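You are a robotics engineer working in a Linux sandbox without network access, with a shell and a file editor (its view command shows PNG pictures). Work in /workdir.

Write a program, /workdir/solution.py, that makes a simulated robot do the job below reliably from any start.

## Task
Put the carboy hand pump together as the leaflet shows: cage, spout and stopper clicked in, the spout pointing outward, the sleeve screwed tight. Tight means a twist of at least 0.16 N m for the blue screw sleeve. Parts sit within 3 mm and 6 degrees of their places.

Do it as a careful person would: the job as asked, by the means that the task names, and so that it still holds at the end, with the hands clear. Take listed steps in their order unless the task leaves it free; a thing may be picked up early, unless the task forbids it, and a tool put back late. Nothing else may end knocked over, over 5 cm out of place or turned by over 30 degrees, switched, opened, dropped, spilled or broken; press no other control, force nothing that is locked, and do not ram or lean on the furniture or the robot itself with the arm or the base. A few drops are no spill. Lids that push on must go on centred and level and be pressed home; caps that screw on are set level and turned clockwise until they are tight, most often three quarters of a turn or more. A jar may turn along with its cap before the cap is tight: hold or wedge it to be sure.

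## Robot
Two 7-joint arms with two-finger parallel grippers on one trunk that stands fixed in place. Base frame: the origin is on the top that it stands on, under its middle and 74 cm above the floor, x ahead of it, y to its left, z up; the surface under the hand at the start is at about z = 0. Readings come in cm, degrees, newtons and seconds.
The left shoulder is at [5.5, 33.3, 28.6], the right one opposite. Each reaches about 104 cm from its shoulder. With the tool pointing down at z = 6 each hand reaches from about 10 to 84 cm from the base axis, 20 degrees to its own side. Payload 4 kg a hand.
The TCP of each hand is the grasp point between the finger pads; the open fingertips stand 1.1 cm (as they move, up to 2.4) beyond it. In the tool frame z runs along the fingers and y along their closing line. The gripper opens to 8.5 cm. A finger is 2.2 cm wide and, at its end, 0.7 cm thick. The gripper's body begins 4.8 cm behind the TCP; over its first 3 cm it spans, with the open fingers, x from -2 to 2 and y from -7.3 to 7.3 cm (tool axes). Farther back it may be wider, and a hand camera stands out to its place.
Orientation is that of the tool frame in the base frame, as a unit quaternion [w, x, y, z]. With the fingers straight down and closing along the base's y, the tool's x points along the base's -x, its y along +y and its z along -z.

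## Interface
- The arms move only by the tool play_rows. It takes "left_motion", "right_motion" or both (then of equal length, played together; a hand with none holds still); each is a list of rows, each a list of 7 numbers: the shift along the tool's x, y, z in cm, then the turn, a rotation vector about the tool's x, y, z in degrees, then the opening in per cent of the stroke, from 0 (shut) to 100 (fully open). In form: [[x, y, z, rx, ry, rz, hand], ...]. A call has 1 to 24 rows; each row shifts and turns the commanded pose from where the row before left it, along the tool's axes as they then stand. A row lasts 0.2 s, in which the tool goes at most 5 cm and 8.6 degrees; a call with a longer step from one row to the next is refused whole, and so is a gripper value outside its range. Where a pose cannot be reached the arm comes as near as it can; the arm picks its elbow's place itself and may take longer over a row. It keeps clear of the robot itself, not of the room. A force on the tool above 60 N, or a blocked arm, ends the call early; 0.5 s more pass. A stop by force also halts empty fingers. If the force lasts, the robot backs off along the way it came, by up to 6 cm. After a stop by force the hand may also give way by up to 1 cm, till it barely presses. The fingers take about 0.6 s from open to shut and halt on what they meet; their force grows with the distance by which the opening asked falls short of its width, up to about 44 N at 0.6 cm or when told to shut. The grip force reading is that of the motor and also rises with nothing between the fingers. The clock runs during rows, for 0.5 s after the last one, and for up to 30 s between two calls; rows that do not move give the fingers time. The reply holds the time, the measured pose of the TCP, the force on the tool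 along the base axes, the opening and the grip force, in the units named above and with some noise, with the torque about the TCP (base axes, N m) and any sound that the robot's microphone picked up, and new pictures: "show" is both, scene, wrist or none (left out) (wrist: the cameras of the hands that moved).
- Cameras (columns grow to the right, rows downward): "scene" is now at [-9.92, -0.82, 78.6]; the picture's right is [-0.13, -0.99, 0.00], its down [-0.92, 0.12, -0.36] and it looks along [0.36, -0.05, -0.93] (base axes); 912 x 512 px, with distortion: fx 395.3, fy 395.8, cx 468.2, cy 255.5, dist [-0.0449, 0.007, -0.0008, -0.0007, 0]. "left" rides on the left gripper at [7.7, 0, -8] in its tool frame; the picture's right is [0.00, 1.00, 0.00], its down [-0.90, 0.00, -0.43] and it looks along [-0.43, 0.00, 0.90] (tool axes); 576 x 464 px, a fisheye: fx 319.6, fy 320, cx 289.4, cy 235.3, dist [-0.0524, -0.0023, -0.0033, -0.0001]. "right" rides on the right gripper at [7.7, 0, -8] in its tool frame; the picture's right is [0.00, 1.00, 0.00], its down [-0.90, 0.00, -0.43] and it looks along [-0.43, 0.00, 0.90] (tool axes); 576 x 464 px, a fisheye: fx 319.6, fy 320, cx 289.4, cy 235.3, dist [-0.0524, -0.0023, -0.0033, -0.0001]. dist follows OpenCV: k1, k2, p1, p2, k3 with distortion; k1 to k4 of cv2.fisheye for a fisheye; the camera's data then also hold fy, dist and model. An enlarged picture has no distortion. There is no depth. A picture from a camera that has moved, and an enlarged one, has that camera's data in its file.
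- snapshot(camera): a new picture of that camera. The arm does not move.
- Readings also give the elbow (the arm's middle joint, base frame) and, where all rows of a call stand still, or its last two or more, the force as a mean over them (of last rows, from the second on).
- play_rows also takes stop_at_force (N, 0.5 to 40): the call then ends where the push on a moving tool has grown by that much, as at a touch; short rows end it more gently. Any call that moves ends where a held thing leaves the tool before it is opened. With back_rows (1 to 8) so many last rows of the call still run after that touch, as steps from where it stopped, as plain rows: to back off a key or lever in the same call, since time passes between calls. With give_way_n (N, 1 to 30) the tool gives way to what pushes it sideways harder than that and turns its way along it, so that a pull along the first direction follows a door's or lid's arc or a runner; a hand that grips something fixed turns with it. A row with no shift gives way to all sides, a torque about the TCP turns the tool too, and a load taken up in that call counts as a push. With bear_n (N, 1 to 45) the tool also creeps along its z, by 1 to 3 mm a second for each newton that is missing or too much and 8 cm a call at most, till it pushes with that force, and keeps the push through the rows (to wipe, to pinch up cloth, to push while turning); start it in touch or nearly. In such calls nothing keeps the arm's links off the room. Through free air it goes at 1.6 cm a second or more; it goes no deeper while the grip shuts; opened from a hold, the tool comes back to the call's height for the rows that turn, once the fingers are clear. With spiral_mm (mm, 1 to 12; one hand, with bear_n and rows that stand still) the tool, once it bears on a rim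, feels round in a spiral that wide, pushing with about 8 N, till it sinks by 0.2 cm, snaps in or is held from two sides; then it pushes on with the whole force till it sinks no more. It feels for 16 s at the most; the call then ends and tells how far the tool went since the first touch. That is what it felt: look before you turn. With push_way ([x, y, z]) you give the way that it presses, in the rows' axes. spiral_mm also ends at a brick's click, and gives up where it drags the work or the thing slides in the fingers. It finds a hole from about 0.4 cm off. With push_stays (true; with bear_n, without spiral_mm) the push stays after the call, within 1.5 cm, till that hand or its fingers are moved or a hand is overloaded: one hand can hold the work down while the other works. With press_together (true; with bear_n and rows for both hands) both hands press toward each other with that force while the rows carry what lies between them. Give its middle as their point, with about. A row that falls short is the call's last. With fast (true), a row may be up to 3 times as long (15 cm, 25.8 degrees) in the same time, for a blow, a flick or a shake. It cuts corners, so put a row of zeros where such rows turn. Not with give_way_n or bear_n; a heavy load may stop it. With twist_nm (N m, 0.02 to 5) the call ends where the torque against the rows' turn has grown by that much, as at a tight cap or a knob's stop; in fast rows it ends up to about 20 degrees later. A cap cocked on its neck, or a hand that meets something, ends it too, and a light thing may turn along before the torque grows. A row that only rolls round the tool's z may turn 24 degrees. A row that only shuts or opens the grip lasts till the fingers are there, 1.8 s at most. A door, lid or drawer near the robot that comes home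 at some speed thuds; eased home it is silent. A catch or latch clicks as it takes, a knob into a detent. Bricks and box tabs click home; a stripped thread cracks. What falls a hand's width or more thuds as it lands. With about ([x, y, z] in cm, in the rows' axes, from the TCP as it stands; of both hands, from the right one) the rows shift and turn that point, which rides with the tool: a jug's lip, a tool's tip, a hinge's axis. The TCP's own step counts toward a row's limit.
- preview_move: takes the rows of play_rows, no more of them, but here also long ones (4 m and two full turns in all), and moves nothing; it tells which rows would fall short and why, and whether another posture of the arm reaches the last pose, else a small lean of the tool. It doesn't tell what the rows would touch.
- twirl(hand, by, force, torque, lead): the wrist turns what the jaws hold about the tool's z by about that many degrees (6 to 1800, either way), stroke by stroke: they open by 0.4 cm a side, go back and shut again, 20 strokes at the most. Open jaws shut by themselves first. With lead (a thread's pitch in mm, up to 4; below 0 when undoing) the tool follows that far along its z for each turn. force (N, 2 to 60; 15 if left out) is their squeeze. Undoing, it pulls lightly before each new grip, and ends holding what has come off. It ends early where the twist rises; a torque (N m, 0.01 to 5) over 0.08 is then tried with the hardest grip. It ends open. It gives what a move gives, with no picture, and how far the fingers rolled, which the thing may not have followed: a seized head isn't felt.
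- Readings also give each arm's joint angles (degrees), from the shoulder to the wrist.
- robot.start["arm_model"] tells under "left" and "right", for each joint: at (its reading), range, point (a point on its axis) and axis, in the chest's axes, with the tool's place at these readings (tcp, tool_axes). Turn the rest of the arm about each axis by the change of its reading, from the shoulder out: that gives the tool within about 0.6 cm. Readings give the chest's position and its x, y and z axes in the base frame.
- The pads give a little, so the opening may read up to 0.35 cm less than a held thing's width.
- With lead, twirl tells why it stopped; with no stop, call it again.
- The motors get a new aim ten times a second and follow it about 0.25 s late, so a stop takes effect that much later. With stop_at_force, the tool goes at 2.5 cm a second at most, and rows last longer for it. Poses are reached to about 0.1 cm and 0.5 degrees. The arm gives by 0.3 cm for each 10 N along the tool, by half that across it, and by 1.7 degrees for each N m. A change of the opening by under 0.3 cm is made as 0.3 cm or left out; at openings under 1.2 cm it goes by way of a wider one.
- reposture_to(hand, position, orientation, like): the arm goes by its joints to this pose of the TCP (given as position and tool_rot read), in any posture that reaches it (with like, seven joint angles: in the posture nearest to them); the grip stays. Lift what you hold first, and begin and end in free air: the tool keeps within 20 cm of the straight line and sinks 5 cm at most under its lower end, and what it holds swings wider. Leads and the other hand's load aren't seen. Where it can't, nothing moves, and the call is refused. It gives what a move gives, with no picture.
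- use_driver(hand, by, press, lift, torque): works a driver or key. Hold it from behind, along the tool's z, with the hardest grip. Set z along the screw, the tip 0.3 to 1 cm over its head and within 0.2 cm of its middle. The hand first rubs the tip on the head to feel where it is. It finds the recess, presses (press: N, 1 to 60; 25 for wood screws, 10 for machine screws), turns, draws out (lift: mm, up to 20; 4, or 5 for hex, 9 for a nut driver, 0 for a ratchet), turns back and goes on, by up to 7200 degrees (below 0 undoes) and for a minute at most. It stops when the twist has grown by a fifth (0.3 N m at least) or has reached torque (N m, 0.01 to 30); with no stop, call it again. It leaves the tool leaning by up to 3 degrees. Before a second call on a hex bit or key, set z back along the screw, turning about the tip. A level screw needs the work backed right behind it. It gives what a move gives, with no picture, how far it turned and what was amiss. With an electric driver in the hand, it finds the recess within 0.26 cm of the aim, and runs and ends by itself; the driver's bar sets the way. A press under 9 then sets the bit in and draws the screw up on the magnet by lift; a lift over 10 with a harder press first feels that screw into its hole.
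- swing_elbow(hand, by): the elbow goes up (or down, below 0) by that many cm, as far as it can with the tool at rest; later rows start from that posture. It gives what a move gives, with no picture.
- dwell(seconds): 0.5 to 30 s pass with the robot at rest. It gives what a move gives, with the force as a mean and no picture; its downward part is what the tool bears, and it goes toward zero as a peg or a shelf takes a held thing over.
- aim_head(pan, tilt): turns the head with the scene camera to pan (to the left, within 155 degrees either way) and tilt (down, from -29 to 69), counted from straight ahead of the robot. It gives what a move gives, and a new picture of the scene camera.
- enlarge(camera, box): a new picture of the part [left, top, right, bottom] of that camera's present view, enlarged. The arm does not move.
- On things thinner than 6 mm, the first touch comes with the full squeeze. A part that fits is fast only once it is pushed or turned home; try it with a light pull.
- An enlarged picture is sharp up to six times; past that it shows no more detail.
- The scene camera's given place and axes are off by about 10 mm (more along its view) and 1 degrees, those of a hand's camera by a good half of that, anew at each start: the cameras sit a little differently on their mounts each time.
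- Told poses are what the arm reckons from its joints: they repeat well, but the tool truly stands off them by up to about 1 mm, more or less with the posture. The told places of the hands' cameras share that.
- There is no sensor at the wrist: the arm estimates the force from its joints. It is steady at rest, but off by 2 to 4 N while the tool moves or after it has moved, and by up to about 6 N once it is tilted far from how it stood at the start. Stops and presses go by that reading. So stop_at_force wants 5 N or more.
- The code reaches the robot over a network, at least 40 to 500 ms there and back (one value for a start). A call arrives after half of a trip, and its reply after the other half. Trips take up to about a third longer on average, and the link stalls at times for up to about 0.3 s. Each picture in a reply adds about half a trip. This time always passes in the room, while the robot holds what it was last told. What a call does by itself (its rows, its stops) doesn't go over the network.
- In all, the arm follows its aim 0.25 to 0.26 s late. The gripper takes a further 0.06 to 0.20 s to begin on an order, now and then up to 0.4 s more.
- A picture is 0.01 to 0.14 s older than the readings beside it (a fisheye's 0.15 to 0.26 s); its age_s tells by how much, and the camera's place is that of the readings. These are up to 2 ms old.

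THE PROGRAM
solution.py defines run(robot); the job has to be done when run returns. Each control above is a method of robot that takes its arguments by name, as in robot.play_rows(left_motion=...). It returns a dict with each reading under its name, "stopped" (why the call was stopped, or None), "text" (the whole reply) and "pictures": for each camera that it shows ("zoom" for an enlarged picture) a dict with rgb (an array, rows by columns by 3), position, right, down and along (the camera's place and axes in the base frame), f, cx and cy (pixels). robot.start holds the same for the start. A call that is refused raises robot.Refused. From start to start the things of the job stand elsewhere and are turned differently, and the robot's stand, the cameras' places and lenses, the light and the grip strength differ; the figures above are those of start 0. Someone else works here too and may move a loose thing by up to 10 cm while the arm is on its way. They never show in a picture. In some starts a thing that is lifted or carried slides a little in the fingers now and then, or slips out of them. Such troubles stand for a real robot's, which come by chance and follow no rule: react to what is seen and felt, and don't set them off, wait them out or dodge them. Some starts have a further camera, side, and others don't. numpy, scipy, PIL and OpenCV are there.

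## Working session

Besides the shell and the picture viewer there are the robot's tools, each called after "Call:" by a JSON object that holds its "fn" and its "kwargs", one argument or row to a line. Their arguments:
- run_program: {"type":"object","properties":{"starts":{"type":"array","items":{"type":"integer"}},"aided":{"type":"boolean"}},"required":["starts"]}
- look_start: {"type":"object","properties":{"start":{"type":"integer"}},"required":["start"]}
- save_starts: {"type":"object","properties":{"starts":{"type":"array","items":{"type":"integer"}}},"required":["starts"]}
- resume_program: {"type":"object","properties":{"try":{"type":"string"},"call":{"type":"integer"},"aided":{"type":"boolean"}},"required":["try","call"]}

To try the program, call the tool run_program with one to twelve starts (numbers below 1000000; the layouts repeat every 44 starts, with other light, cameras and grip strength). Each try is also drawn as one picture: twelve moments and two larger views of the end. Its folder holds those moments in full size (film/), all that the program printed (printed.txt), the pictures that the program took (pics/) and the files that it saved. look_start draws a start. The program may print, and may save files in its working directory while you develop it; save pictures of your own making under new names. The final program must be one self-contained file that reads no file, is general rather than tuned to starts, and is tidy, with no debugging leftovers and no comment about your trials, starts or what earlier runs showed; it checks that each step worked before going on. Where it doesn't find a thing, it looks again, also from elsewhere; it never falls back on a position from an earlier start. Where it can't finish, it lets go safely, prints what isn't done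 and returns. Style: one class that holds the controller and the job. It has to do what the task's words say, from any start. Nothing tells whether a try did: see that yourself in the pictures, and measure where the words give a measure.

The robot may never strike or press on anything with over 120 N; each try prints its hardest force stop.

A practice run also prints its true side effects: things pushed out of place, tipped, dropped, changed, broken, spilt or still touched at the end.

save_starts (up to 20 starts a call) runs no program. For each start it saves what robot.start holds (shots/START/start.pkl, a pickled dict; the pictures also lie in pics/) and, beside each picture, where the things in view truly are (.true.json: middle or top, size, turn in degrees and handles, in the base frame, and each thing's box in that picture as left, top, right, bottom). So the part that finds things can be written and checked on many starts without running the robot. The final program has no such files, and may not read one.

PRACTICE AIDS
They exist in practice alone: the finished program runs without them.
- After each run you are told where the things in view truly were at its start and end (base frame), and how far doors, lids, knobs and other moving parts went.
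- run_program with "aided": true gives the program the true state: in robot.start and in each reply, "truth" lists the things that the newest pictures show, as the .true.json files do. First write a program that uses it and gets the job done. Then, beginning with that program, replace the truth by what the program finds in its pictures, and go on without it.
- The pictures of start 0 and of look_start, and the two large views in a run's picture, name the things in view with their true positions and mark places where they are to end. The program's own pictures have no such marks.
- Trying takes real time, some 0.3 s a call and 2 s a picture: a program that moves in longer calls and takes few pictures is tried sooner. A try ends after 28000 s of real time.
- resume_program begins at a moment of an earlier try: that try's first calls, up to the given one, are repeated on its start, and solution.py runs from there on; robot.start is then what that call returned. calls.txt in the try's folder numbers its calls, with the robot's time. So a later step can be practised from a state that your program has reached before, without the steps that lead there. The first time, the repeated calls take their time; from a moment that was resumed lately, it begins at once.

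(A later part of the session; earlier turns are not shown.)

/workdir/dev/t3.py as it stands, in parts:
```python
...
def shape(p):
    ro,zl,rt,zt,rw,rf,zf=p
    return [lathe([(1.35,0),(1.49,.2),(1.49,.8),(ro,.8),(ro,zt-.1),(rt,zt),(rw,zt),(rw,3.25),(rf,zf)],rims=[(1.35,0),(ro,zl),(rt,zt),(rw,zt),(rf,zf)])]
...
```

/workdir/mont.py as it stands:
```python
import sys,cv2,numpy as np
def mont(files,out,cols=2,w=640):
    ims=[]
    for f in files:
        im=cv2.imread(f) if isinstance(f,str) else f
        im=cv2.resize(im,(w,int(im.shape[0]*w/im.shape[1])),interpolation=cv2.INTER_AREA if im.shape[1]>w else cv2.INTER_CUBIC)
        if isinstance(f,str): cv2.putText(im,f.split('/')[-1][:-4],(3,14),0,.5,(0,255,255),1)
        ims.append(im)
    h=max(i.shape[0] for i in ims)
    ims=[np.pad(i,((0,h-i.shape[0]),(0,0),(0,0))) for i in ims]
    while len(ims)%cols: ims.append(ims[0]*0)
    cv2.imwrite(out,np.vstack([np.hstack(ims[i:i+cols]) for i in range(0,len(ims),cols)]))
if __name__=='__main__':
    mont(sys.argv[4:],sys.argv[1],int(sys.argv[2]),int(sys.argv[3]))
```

View /workdir/runs/045_start206/film.png

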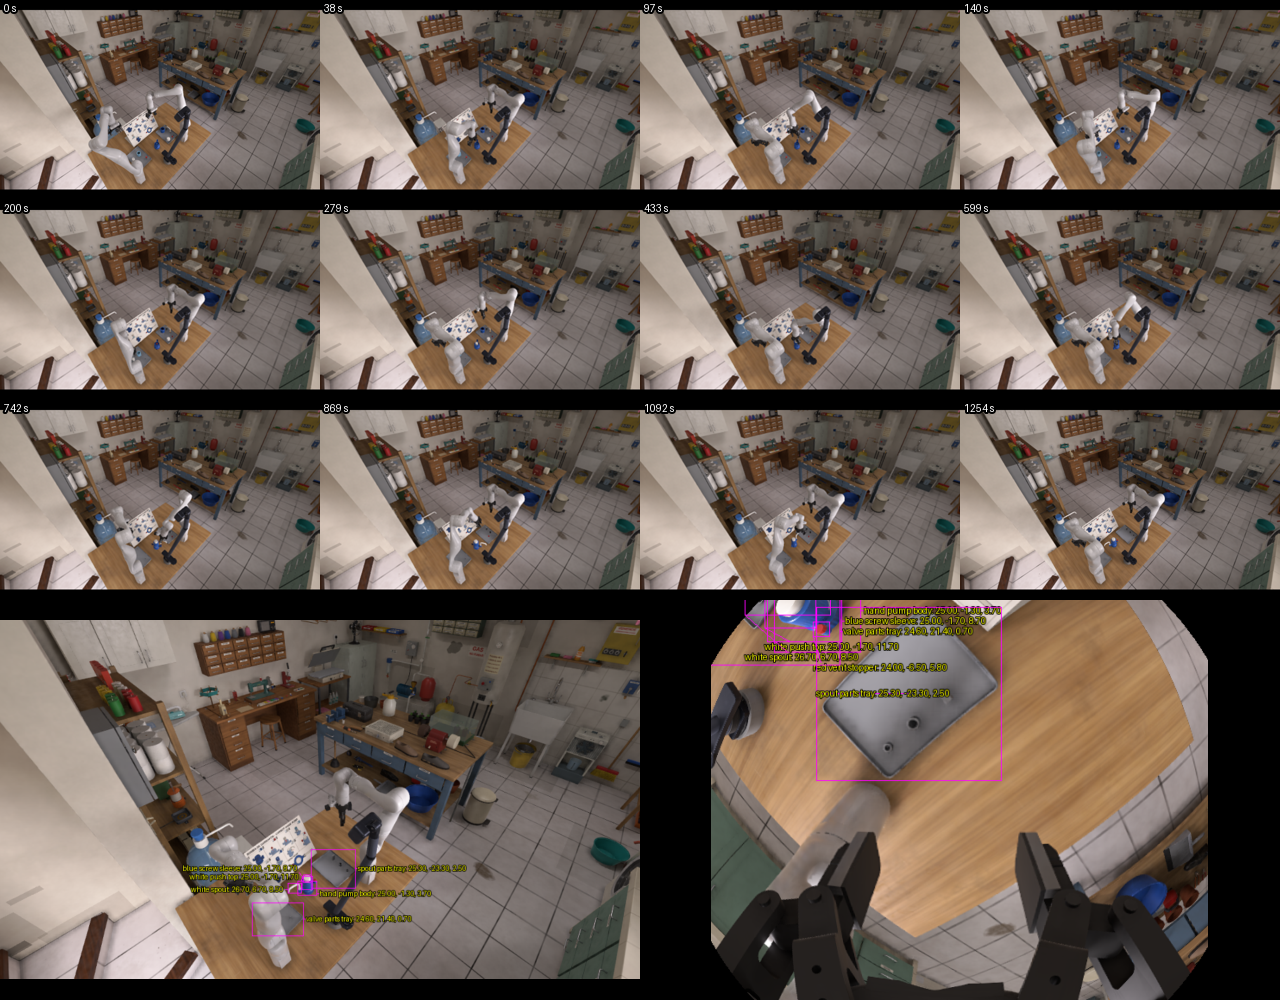

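```bash
cd /workdir && ls runs/045_start206/pics | grep png | tr '\n' ' '; echo; python3 - <<'E'
import glob
from mont import mont
f=sorted(glob.glob('runs/045_start206/pics/*zoom*.png'))
print(len(f))
mont(f[28:70],'m.png',7,200)
import cv2
ims=[]
for s in range(203,215):
    g=sorted(glob.glob(f'runs/045_start{s}/pics/*zoom*.png'))
    im=cv2.imread(g[-1]); im=cv2.resize(im,(340,int(im.shape[0]*340/im.shape[1])))
    cv2.putText(im,str(s),(3,16),0,.6,(0,255,255),2); ims.append(im)
mont(ims,'m2.png',4,340)
E
grep -n "def " src/*.py | sed -n '75,200p' | cut -c1-130
```

```text
000_left.png 000_right.png 000_scene.png 000_side.png 006_right.png 011_left.png 012_zoom.png 013_zoom.png 014_zoom.png 021_zoom.png 027_zoom.png 032_zoom.png 035_zoom.png 040_zoom.png 048_zoom.png 050_zoom.png 056_zoom.png 059_zoom.png 065_zoom.png 070_right.png 074_left.png 075_zoom.png 077_zoom.png 078_zoom.png 079_zoom.png 080_zoom.png 081_zoom.png 082_zoom.png 083_zoom.png 084_zoom.png 085_zoom.png 087_zoom.png 088_zoom.png 089_zoom.png 090_zoom.png 091_zoom.png 092_zoom.png 093_zoom.png 095_zoom.png 096_zoom.png 097_zoom.png 098_zoom.png 099_zoom.png 100_zoom.png 101_zoom.png 110_zoom.png 116_zoom.png 120_zoom.png 123_zoom.png 125_zoom.png 132_zoom.png 133_zoom.png 138_zoom.png 143_zoom.png 148_zoom.png 150_zoom.png 152_zoom.png 159_zoom.png 161_zoom.png 169_zoom.png 170_zoom.png 179_zoom.png 200_zoom.png 205_zoom.png 209_zoom.png 211_zoom.png 213_zoom.png 221_zoom.png 222_zoom.png 228_zoom.png 234_zoom.png 237_zoom.png 239_zoom.png 241_zoom.png 248_zoom.png 249_zoom.png 257_zoom.png 262_zoom.png 268_zoom.png 271_zoom.png 273_zoom.png 280_zoom.png 281_zoom.png 288_zoom.png 296_zoom.png 304_zoom.png 312_zoom.png 321_zoom.png 328_zoom.png 337_zoom.png 345_zoom.png 353_zoom.png 361_zoom.png 367_zoom.png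 377_zoom.png 383_zoom.png 391_zoom.png 421_zoom.png 422_zoom.png 430_zoom.png 436_zoom.png 445_zoom.png 453_zoom.png 462_zoom.png 469_zoom.png 474_zoom.png 479_zoom.png 494_zoom.png 495_zoom.png 504_zoom.png 510_zoom.png 516_zoom.png 523_zoom.png 529_zoom.png 538_zoom.png 544_zoom.png 554_zoom.png 561_zoom.png 562_right.png 563_zoom.png 574_right.png 577_left.png 578_zoom.png 579_zoom.png 580_zoom.png 581_zoom.png 588_zoom.png 597_zoom.png 602_zoom.png 605_zoom.png 611_zoom.png 617_zoom.png 627_zoom.png 635_zoom.png 640_zoom.png 644_zoom.png 650_zoom.png 655_zoom.png 657_zoom.png 665_zoom.png 666_zoom.png 672_zoom.png 680_zoom.png 
132
src/e_class.py:11:    def __init__(self, robot):
src/e_class.py:25:    def call(self, control, **arguments):
src/e_class.py:36:    def side(hand):
src/e_class.py:39:    def tcp(self, hand):
src/e_class.py:45:    def height_over(self, hand, target):
src/e_class.py:48:    def joints(self, hand):
src/e_class.py:51:    def width(self, hand):
src/e_class.py:54:    def force(self, hand):
src/e_class.py:57:    def play(self, hand, steps, **options):
src/e_class.py:66:    def set_jaws(self, hand, opening):
src/e_class.py:70:    def glide(self, hand, target, step=2., **options):
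src/e_class.py:78:    def ease(self, hand, target):
src/e_class.py:83:    def feel_down(self, hand, target, beyond):
src/e_class.py:91:    def rise(self, hand, height):
src/e_class.py:94:    def bear_down(self, hand, force, steps=np.zeros((5, 6)), **options):
src/e_class.py:99:    def floor(self, pose):
src/e_class.py:103:    def pump(self):
src/e_class.py:107:    def fixtures(self):
src/e_class.py:111:    def solids(self, name):
src/e_class.py:114:    def pose_of(self, name):
src/e_class.py:117:    def surface(self, name, pose=None):
src/e_class.py:122:    def apart(self, name, other, pose=None):
src/e_class.py:126:    def obstacles(self, without=(), **moved):
src/e_class.py:140:    def arm_at(self, hand, joints, width=STROKE, pose=None):
src/e_class.py:146:    def arm_now(self, hand):
src/e_class.py:151:    def room(self, hand, tcp, elbow, width, obstacles):
src/e_class.py:162:    def rest(self, hand):
src/e_class.py:169:    def posture_near(self, hand, pose, like):
src/e_class.py:175:    def stance(self, hand, poses, widths, obstacles, hover, along=False, roll=0, least=.1, like=None):
src/e_class.py:181:        def back(pose, distance):
src/e_class.py:213:    def handiest(self, poses, width, without=(), hover=1, **needs):
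src/e_class.py:222:    def gauge(self, hand):
src/e_class.py:227:        def gap(joints):
src/e_class.py:238:    def route(self, hand, goal):
src/e_class.py:244:        def roomy(joints):
src/e_class.py:248:        def free(first, second):
src/e_class.py:266:    def travel(self, hand, goal, pose=None):
src/e_class.py:281:    def hop(self, hand, joints, pose=None, splits=2):
src/e_class.py:297:    def park(self, hand):
src/e_class.py:307:    def parked(self, hand):
src/e_class.py:312:    def view(self, hand, picture):
src/e_class.py:324:    def snapshot(self, hand):
src/e_class.py:331:    def zoom(self, hand, points, margin):
src/e_class.py:343:    def screens(self, name, eye, place):
src/e_class.py:354:    def hidden(self, name, tcp, width, points=None, load=None):
src/e_class.py:362:    def recognise(self, view, name, guesses, reach):
src/e_class.py:374:        def droops(pose):
src/e_class.py:377:        def match(pose, distance):
src/e_class.py:380:        def fit_from(pose, _, share, propped=False):
src/e_class.py:391:        def best_pose():
src/e_class.py:418:    def guesses(self, name, place):
src/e_class.py:426:    def look_at(self, hand, name, unsure=False):
src/e_class.py:445:    def face(self, name):
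src/e_class.py:463:    def note_pose(self, name, pose):
src/e_class.py:473:    def find_furniture(self, views):
src/e_class.py:475:        def evidence(images, height):
src/e_class.py:507:    def on_table(self, place):
src/e_class.py:511:    def patches(self, view, colour):
src/e_class.py:534:    def search(self, views, names):
src/e_class.py:555:    def go_and_look(self, hand, x, y, height=36):
src/e_class.py:566:    def survey(self, names):
src/e_class.py:588:    def calibrate(self, hand):
src/f_job.py:3:    def picks(self, name, fitting=True):
src/f_job.py:22:    def steadied(self, name):
src/f_job.py:26:    def workplace(self, hand, name, body, least=.12):
src/f_job.py:40:    def placing(self, hand, name, grip, body, obstacles, like, least=.12):
src/f_job.py:47:    def pump_goals(self, turns):
src/f_job.py:61:    def plan(self, name, options, reluctance=1):
src/f_job.py:83:    def arrange(self, name, options):
src/f_job.py:92:    def arrange_empty(self, name, some_grips):
src/f_job.py:101:    def free_spots(self, name, landing, near):
src/f_job.py:115:    def relocations(self, name, below=np.inf):
src/f_job.py:133:    def within_reach(self, name, pose):
src/f_job.py:142:    def pick(self, name, way):
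src/f_job.py:166:    def see_load(self, hand):
src/f_job.py:175:    def see_from_side(self, hand):
src/f_job.py:199:    def check_hold(self, hand):
src/f_job.py:203:    def fit_held(self, view, name, pose):
src/f_job.py:205:        def best_of(steps, axes, slack):
src/f_job.py:218:    def let_go(self, hand, height=0, back=0):
src/f_job.py:229:    def put_down(self, hand, goal):
src/f_job.py:248:    def relay(self, name):
src/f_job.py:265:    def approach_pump(self, hand, stance):
src/f_job.py:274:    def steady(self, hand, name, stance):
src/f_job.py:287:    def release_pump(self):
src/f_job.py:293:    def take_stand(self, name, plan, opening):
src/f_job.py:305:    def press(self, hand, limit):
src/f_job.py:314:    def press_with_tips(self, name):
src/f_job.py:331:    def carry_to_pump(self, hand):
src/f_job.py:347:    def peek(self, hand, name):
src/f_job.py:364:    def insert(self, hand, stance):
src/f_job.py:385:    def inspect(self, hand, name):
src/f_job.py:402:    def confirm(self, name, hand=None):
src/f_job.py:417:    def close_on_pump(self, hand):
src/f_job.py:422:    def take_pump(self, hand, stance):
src/f_job.py:432:    def take_sleeve(self, angle):
src/f_job.py:444:    def rolls(angle, step=20):
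src/f_job.py:449:    def run_down(self, angle):
src/f_job.py:453:    def run_sleeve(self):
src/f_job.py:462:    def move_pump(self, goal):
src/f_job.py:479:    def make_room(self, name):
src/f_job.py:502:    def wind_up(self, hand):
src/f_job.py:523:    def screw_sleeve(self):
src/f_job.py:539:    def fetch(self, name):
src/f_job.py:557:    def fit(self, name):
src/f_job.py:574:    def find_missing(self, needed):
src/f_job.py:580:    def step(self, name):
src/f_job.py:593:    def free_hands(self):
src/f_job.py:612:    def set_aside(self, hand):
src/f_job.py:627:    def persist(self, what, action, tries):
src/f_job.py:639:    def draw_back(self):
src/f_job.py:644:    def get_ready(self):
src/f_job.py:657:    def work(self):
src/f_job.py:666:def run(robot):
```

View /workdir/m.png

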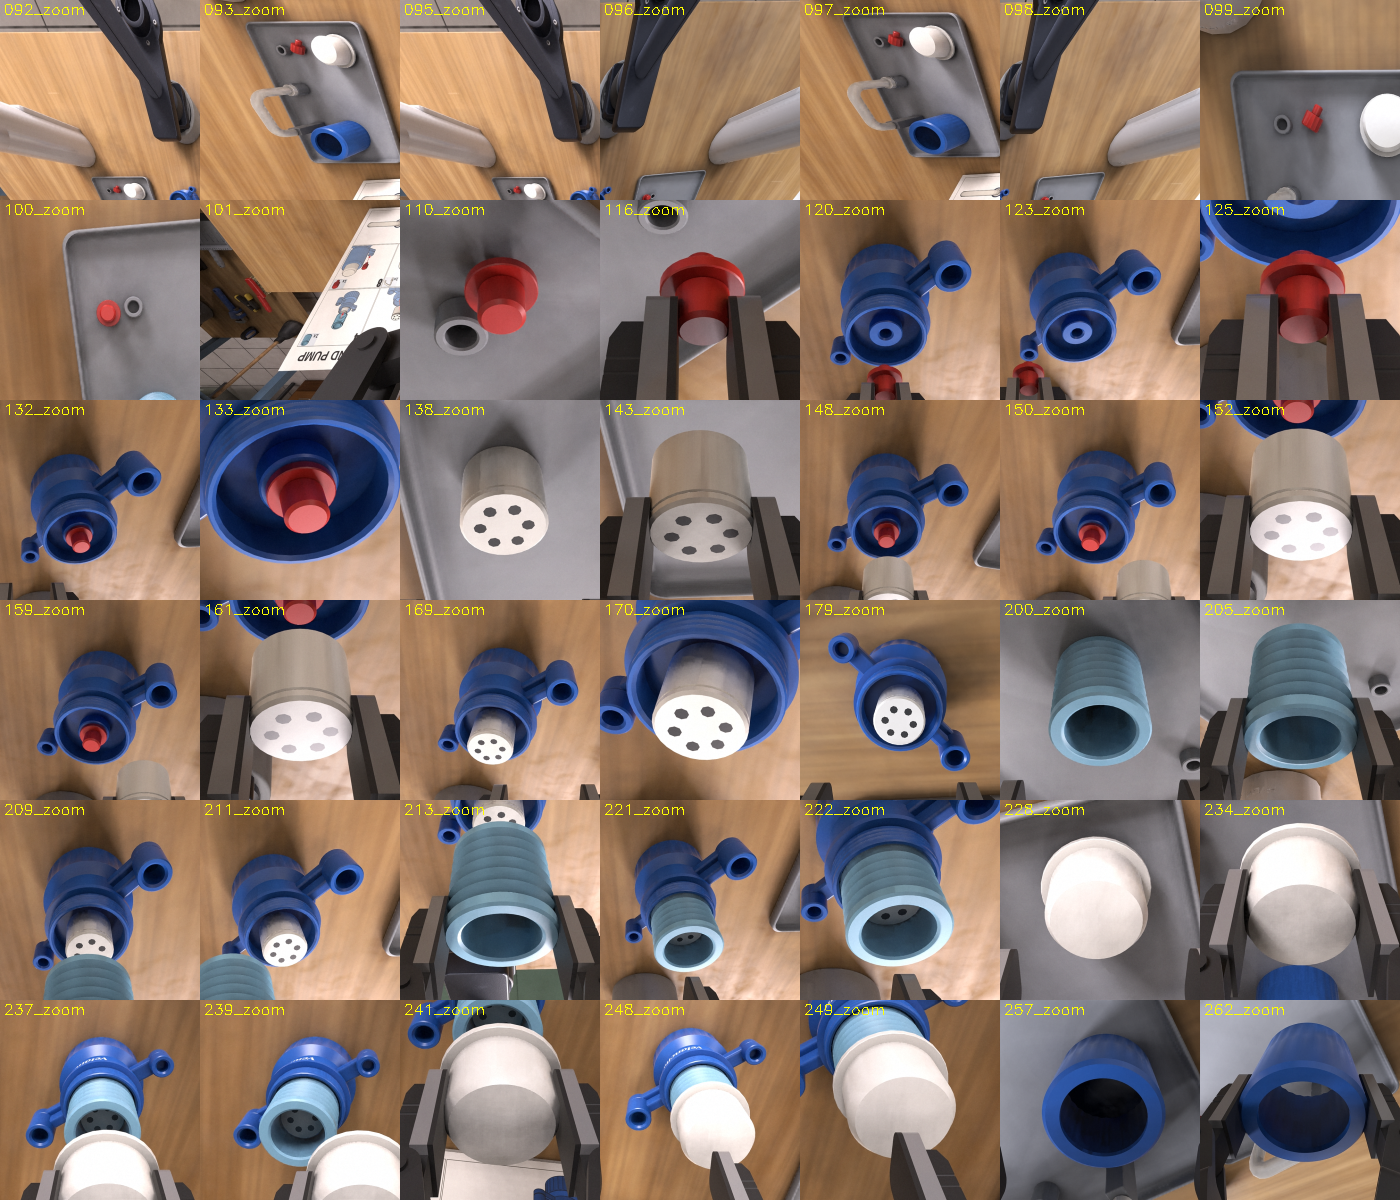

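View /workdir/m2.png

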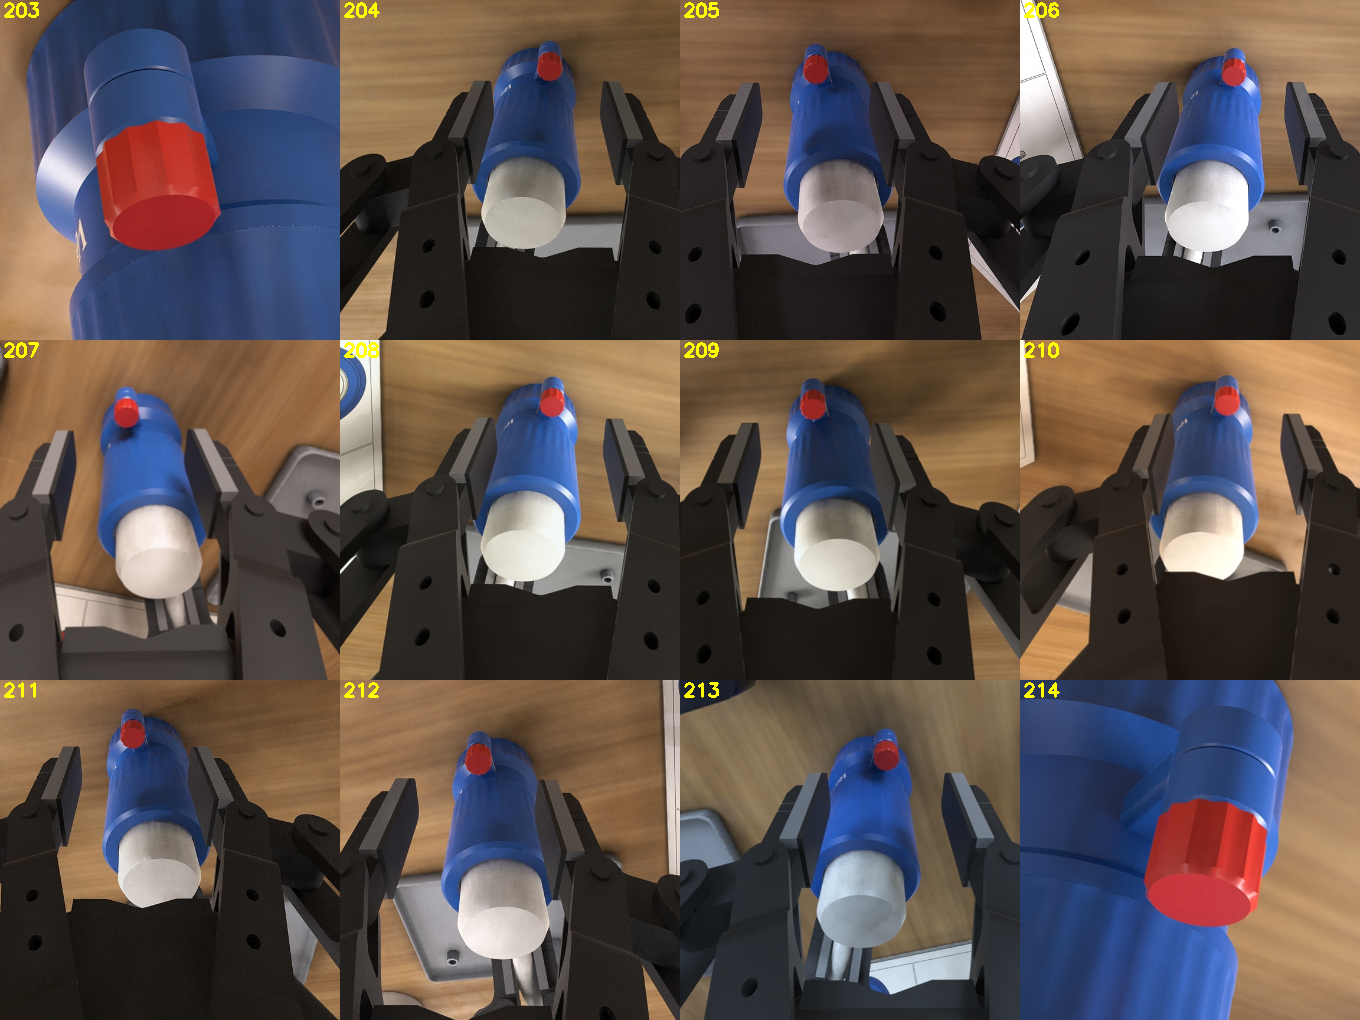

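```bash
cd /workdir && python3 - <<'E'
import glob
from mont import mont
f=[x for x in sorted(glob.glob('runs/045_start206/pics/*.png')) if 470<=int(x.split('/')[-1][:3])<=645]
print(len(f))
mont(f,'m.png',7,200)
E
sed -n 229,264p src/f_job.py; sed -n 502,538p src/f_job.py; sed -n 593,626p src/f_job.py; cmp solution.py runs/045_start206/solution.py && echo same; cat runs/044_start*/printed.txt | sort | uniq -c
```

```text
31
    def put_down(self, hand, goal):
        """Sets the held part down in this resting pose, if the hand can; tells whether it did."""
        name, width = self.held[hand].name, self.width(hand)
        stance = self.stance(hand, twins(name, goal) @ inverse(self.held[hand].pose), [width + 1, width + .1],
                             np.r_[self.obstacles(), self.parked(OTHER[hand])], 5, least=-.05, like=self.joints(hand))
        if stance is None or self.route(hand, stance.above) is None:
            return False
        self.travel(hand, stance.above, stance.hover)
        self.see_load(hand)
        target = twins(name, goal)[stance.index] @ inverse(self.held[hand].pose)
        self.ease(hand, raised(target, 5))
        self.feel_down(hand, target, .05)
        if name == 'spout' and lean_of(goal) < 10 and self.height_over(hand, target) > 1:
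            self.bear_down(hand, 9, np.zeros((2, 6)), spiral_mm=5)
        self.let_go(hand, 6)
        self.poses[name] = goal
        self.look_at(hand, name, unsure=True)
        return True

    def relay(self, name):
        """Turns a loose part further upright or moves it to a handier place; tells whether there was a way."""
        pose, lean, choice = self.poses[name], lean_of(self.poses[name]), None
        for way, goal in self.relocations(name, np.inf if lean < 30 else lean + 5):
            if any((abs(difference(twin, pose)) < [2, 2, 2, 20, 20, 20]).all() for twin in twins(name, goal)):
                continue
            choice = choice or (way, goal)
            if lean_of(goal) < lean - 30 or self.within_reach(name, goal):
                choice = way, goal
                break
        if choice:
            way, goal = choice
            self.pick(name, way)
            if not self.put_down(way.hand, goal):
                raise Setback(f'the {name} cannot be set down as planned')
        return choice is not None

    def wind_up(self, hand):
        """One stroke against the steadying hand, which gauges the twist; tells whether the sleeve came tight."""
        other, loads, turned = OTHER[hand], [], 0
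        across = self.poses['body'][:3, 1]
        self.close_on_pump(hand)
        self.rise(hand, -.12)
        idle = self.force(other) @ across
        while turned < TIGHTENING_STROKE:
            step = 8 if loads and loads[-1] < 1.5 else 3
            self.play(hand, self.rolls(step))
            turned += step
            loads.append(self.force(other) @ across - idle)
            if loads[-1] > TIGHT_PUSH:
                break
        self.set_jaws(hand, 7.6)
        self.run_down(turned)
        if loads[-1] <= TIGHT_PUSH:
            self.play(hand, self.rolls(-turned))
            self.rise(hand, .12)
        return loads[-1] > TIGHT_PUSH

    def screw_sleeve(self):
        """Runs the sleeve down till the body turns along, then tightens it against the other hand."""
        any(self.run_sleeve() for _ in range(8))
        plan = self.arrange_empty('sleeve', [SLEEVE_GRIP])
        hand, target = plan.hand, self.take_stand('sleeve', plan, 7.6)
        self.ease(hand, raised(target, 5))
        self.ease(hand, target)
        tight = any(self.wind_up(hand) for _ in range(40))
        self.rise(hand, 6)
        self.release_pump()
        self.fitted['sleeve'] = shift(z=SLEEVE_HOME)
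        if not tight or self.inspect(hand, 'sleeve').error[2] > .3:
            raise Setback('the sleeve does not screw home')

    # The job

    def free_hands(self):
        """Lifts the hands clear of everything, sets down whatever they hold and opens them."""
        for hand in OTHER:
            if self.width(hand) < .5:
                self.held[hand] = None
            if self.held[hand]:
                lowest = carry(self.tcp(hand) @ self.held[hand].pose, SKINS[self.held[hand].name])[:, 2].min()
                self.rise(hand, max(0, 15 - lowest))
            elif self.tcp(hand)[2, 3] < 17 and hand != self.holder:
                self.rise(hand, .03 * max(0, self.force(hand)[2] - 5))
                self.set_jaws(hand, max(self.opening[hand], self.width(hand) + 1))
                self.glide(hand, self.tcp(hand) @ shift(z=-3), 1, stop_at_force=15)
                self.rise(hand, max(0, 17 - self.tcp(hand)[2, 3]))
        self.release_pump()
        for hand in OTHER:
            if self.held[hand]:
                self.set_aside(hand)
            self.set_jaws(hand, max(self.opening[hand], 4))

    def set_aside(self, hand):
        """Sets the held part down at a free place, or failing that straight below."""
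        load, place = self.held[hand], self.tcp(hand)[:3, 3] * [1, 1, 0]
        load.tries += 1
        if load.tries < 3:
            self.find_missing(['body'])
            self.see_from_side(hand)
            self.park(OTHER[hand])
            if any(self.put_down(hand, goal) for landing in landings(load.name, self.tcp(hand) @ load.pose)
                   if can_land(load.name, landing, grip_at(inverse(load.pose), load.width))
                   for goal in self.free_spots(load.name, landing, place)):
                return
        self.glide(hand, raised(self.tcp(hand), 3 - self.tcp(hand)[2, 3]), .4, stop_at_force=6)
        self.let_go(hand, 14)

same
     12 The pump is put together.
      3 bellows: the bellows has moved
      1 stopper: the stopper has moved
      1 valve: the fingers missed the valve
      2 valve: the valve cannot be taken up
```

View /workdir/m.png

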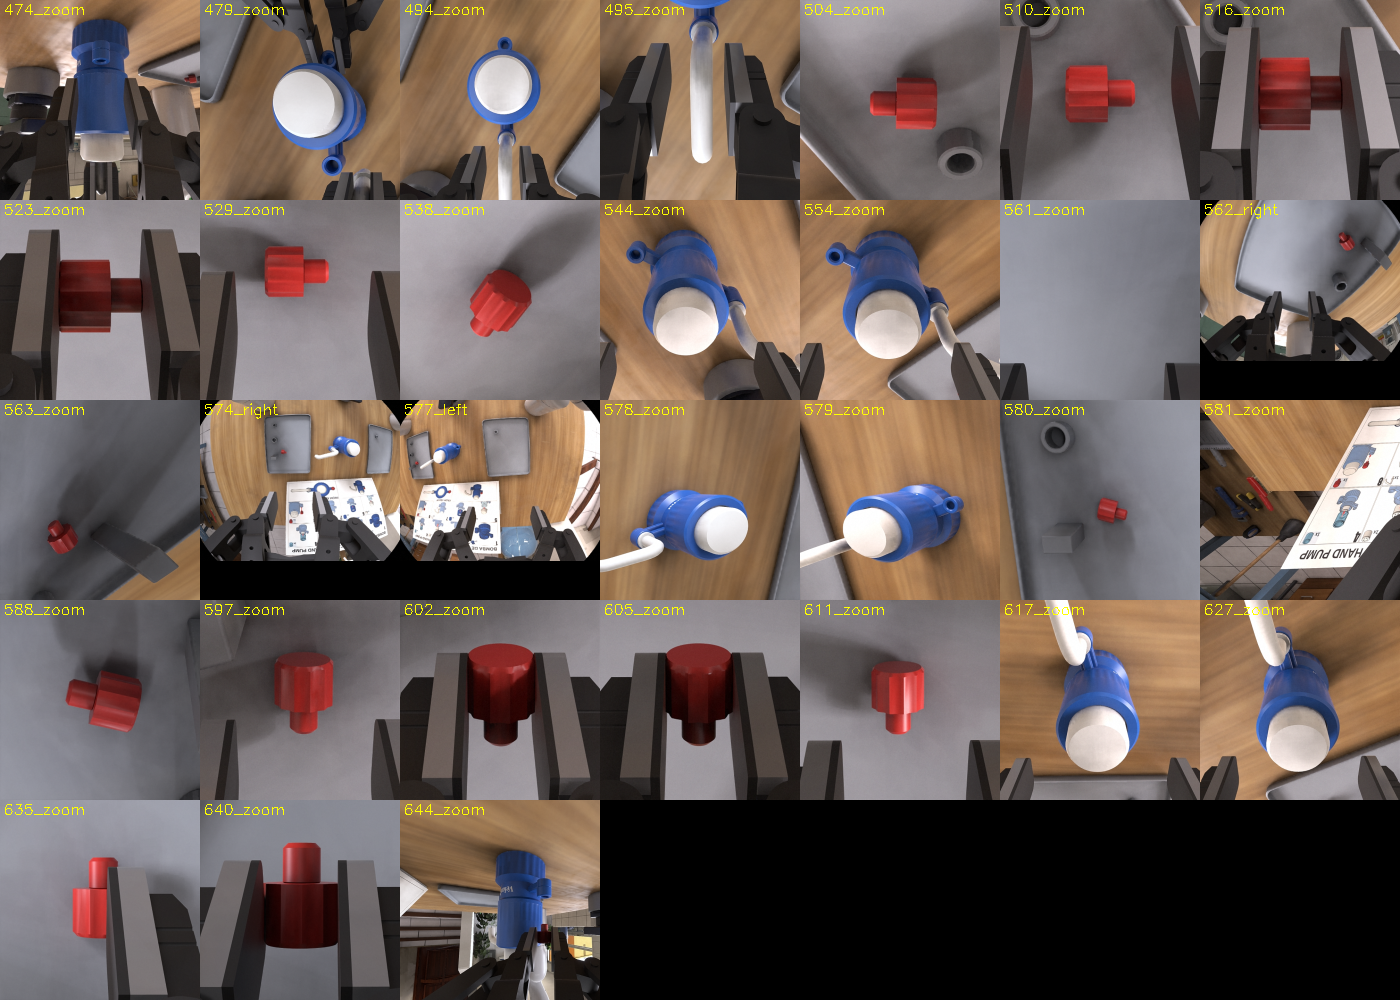

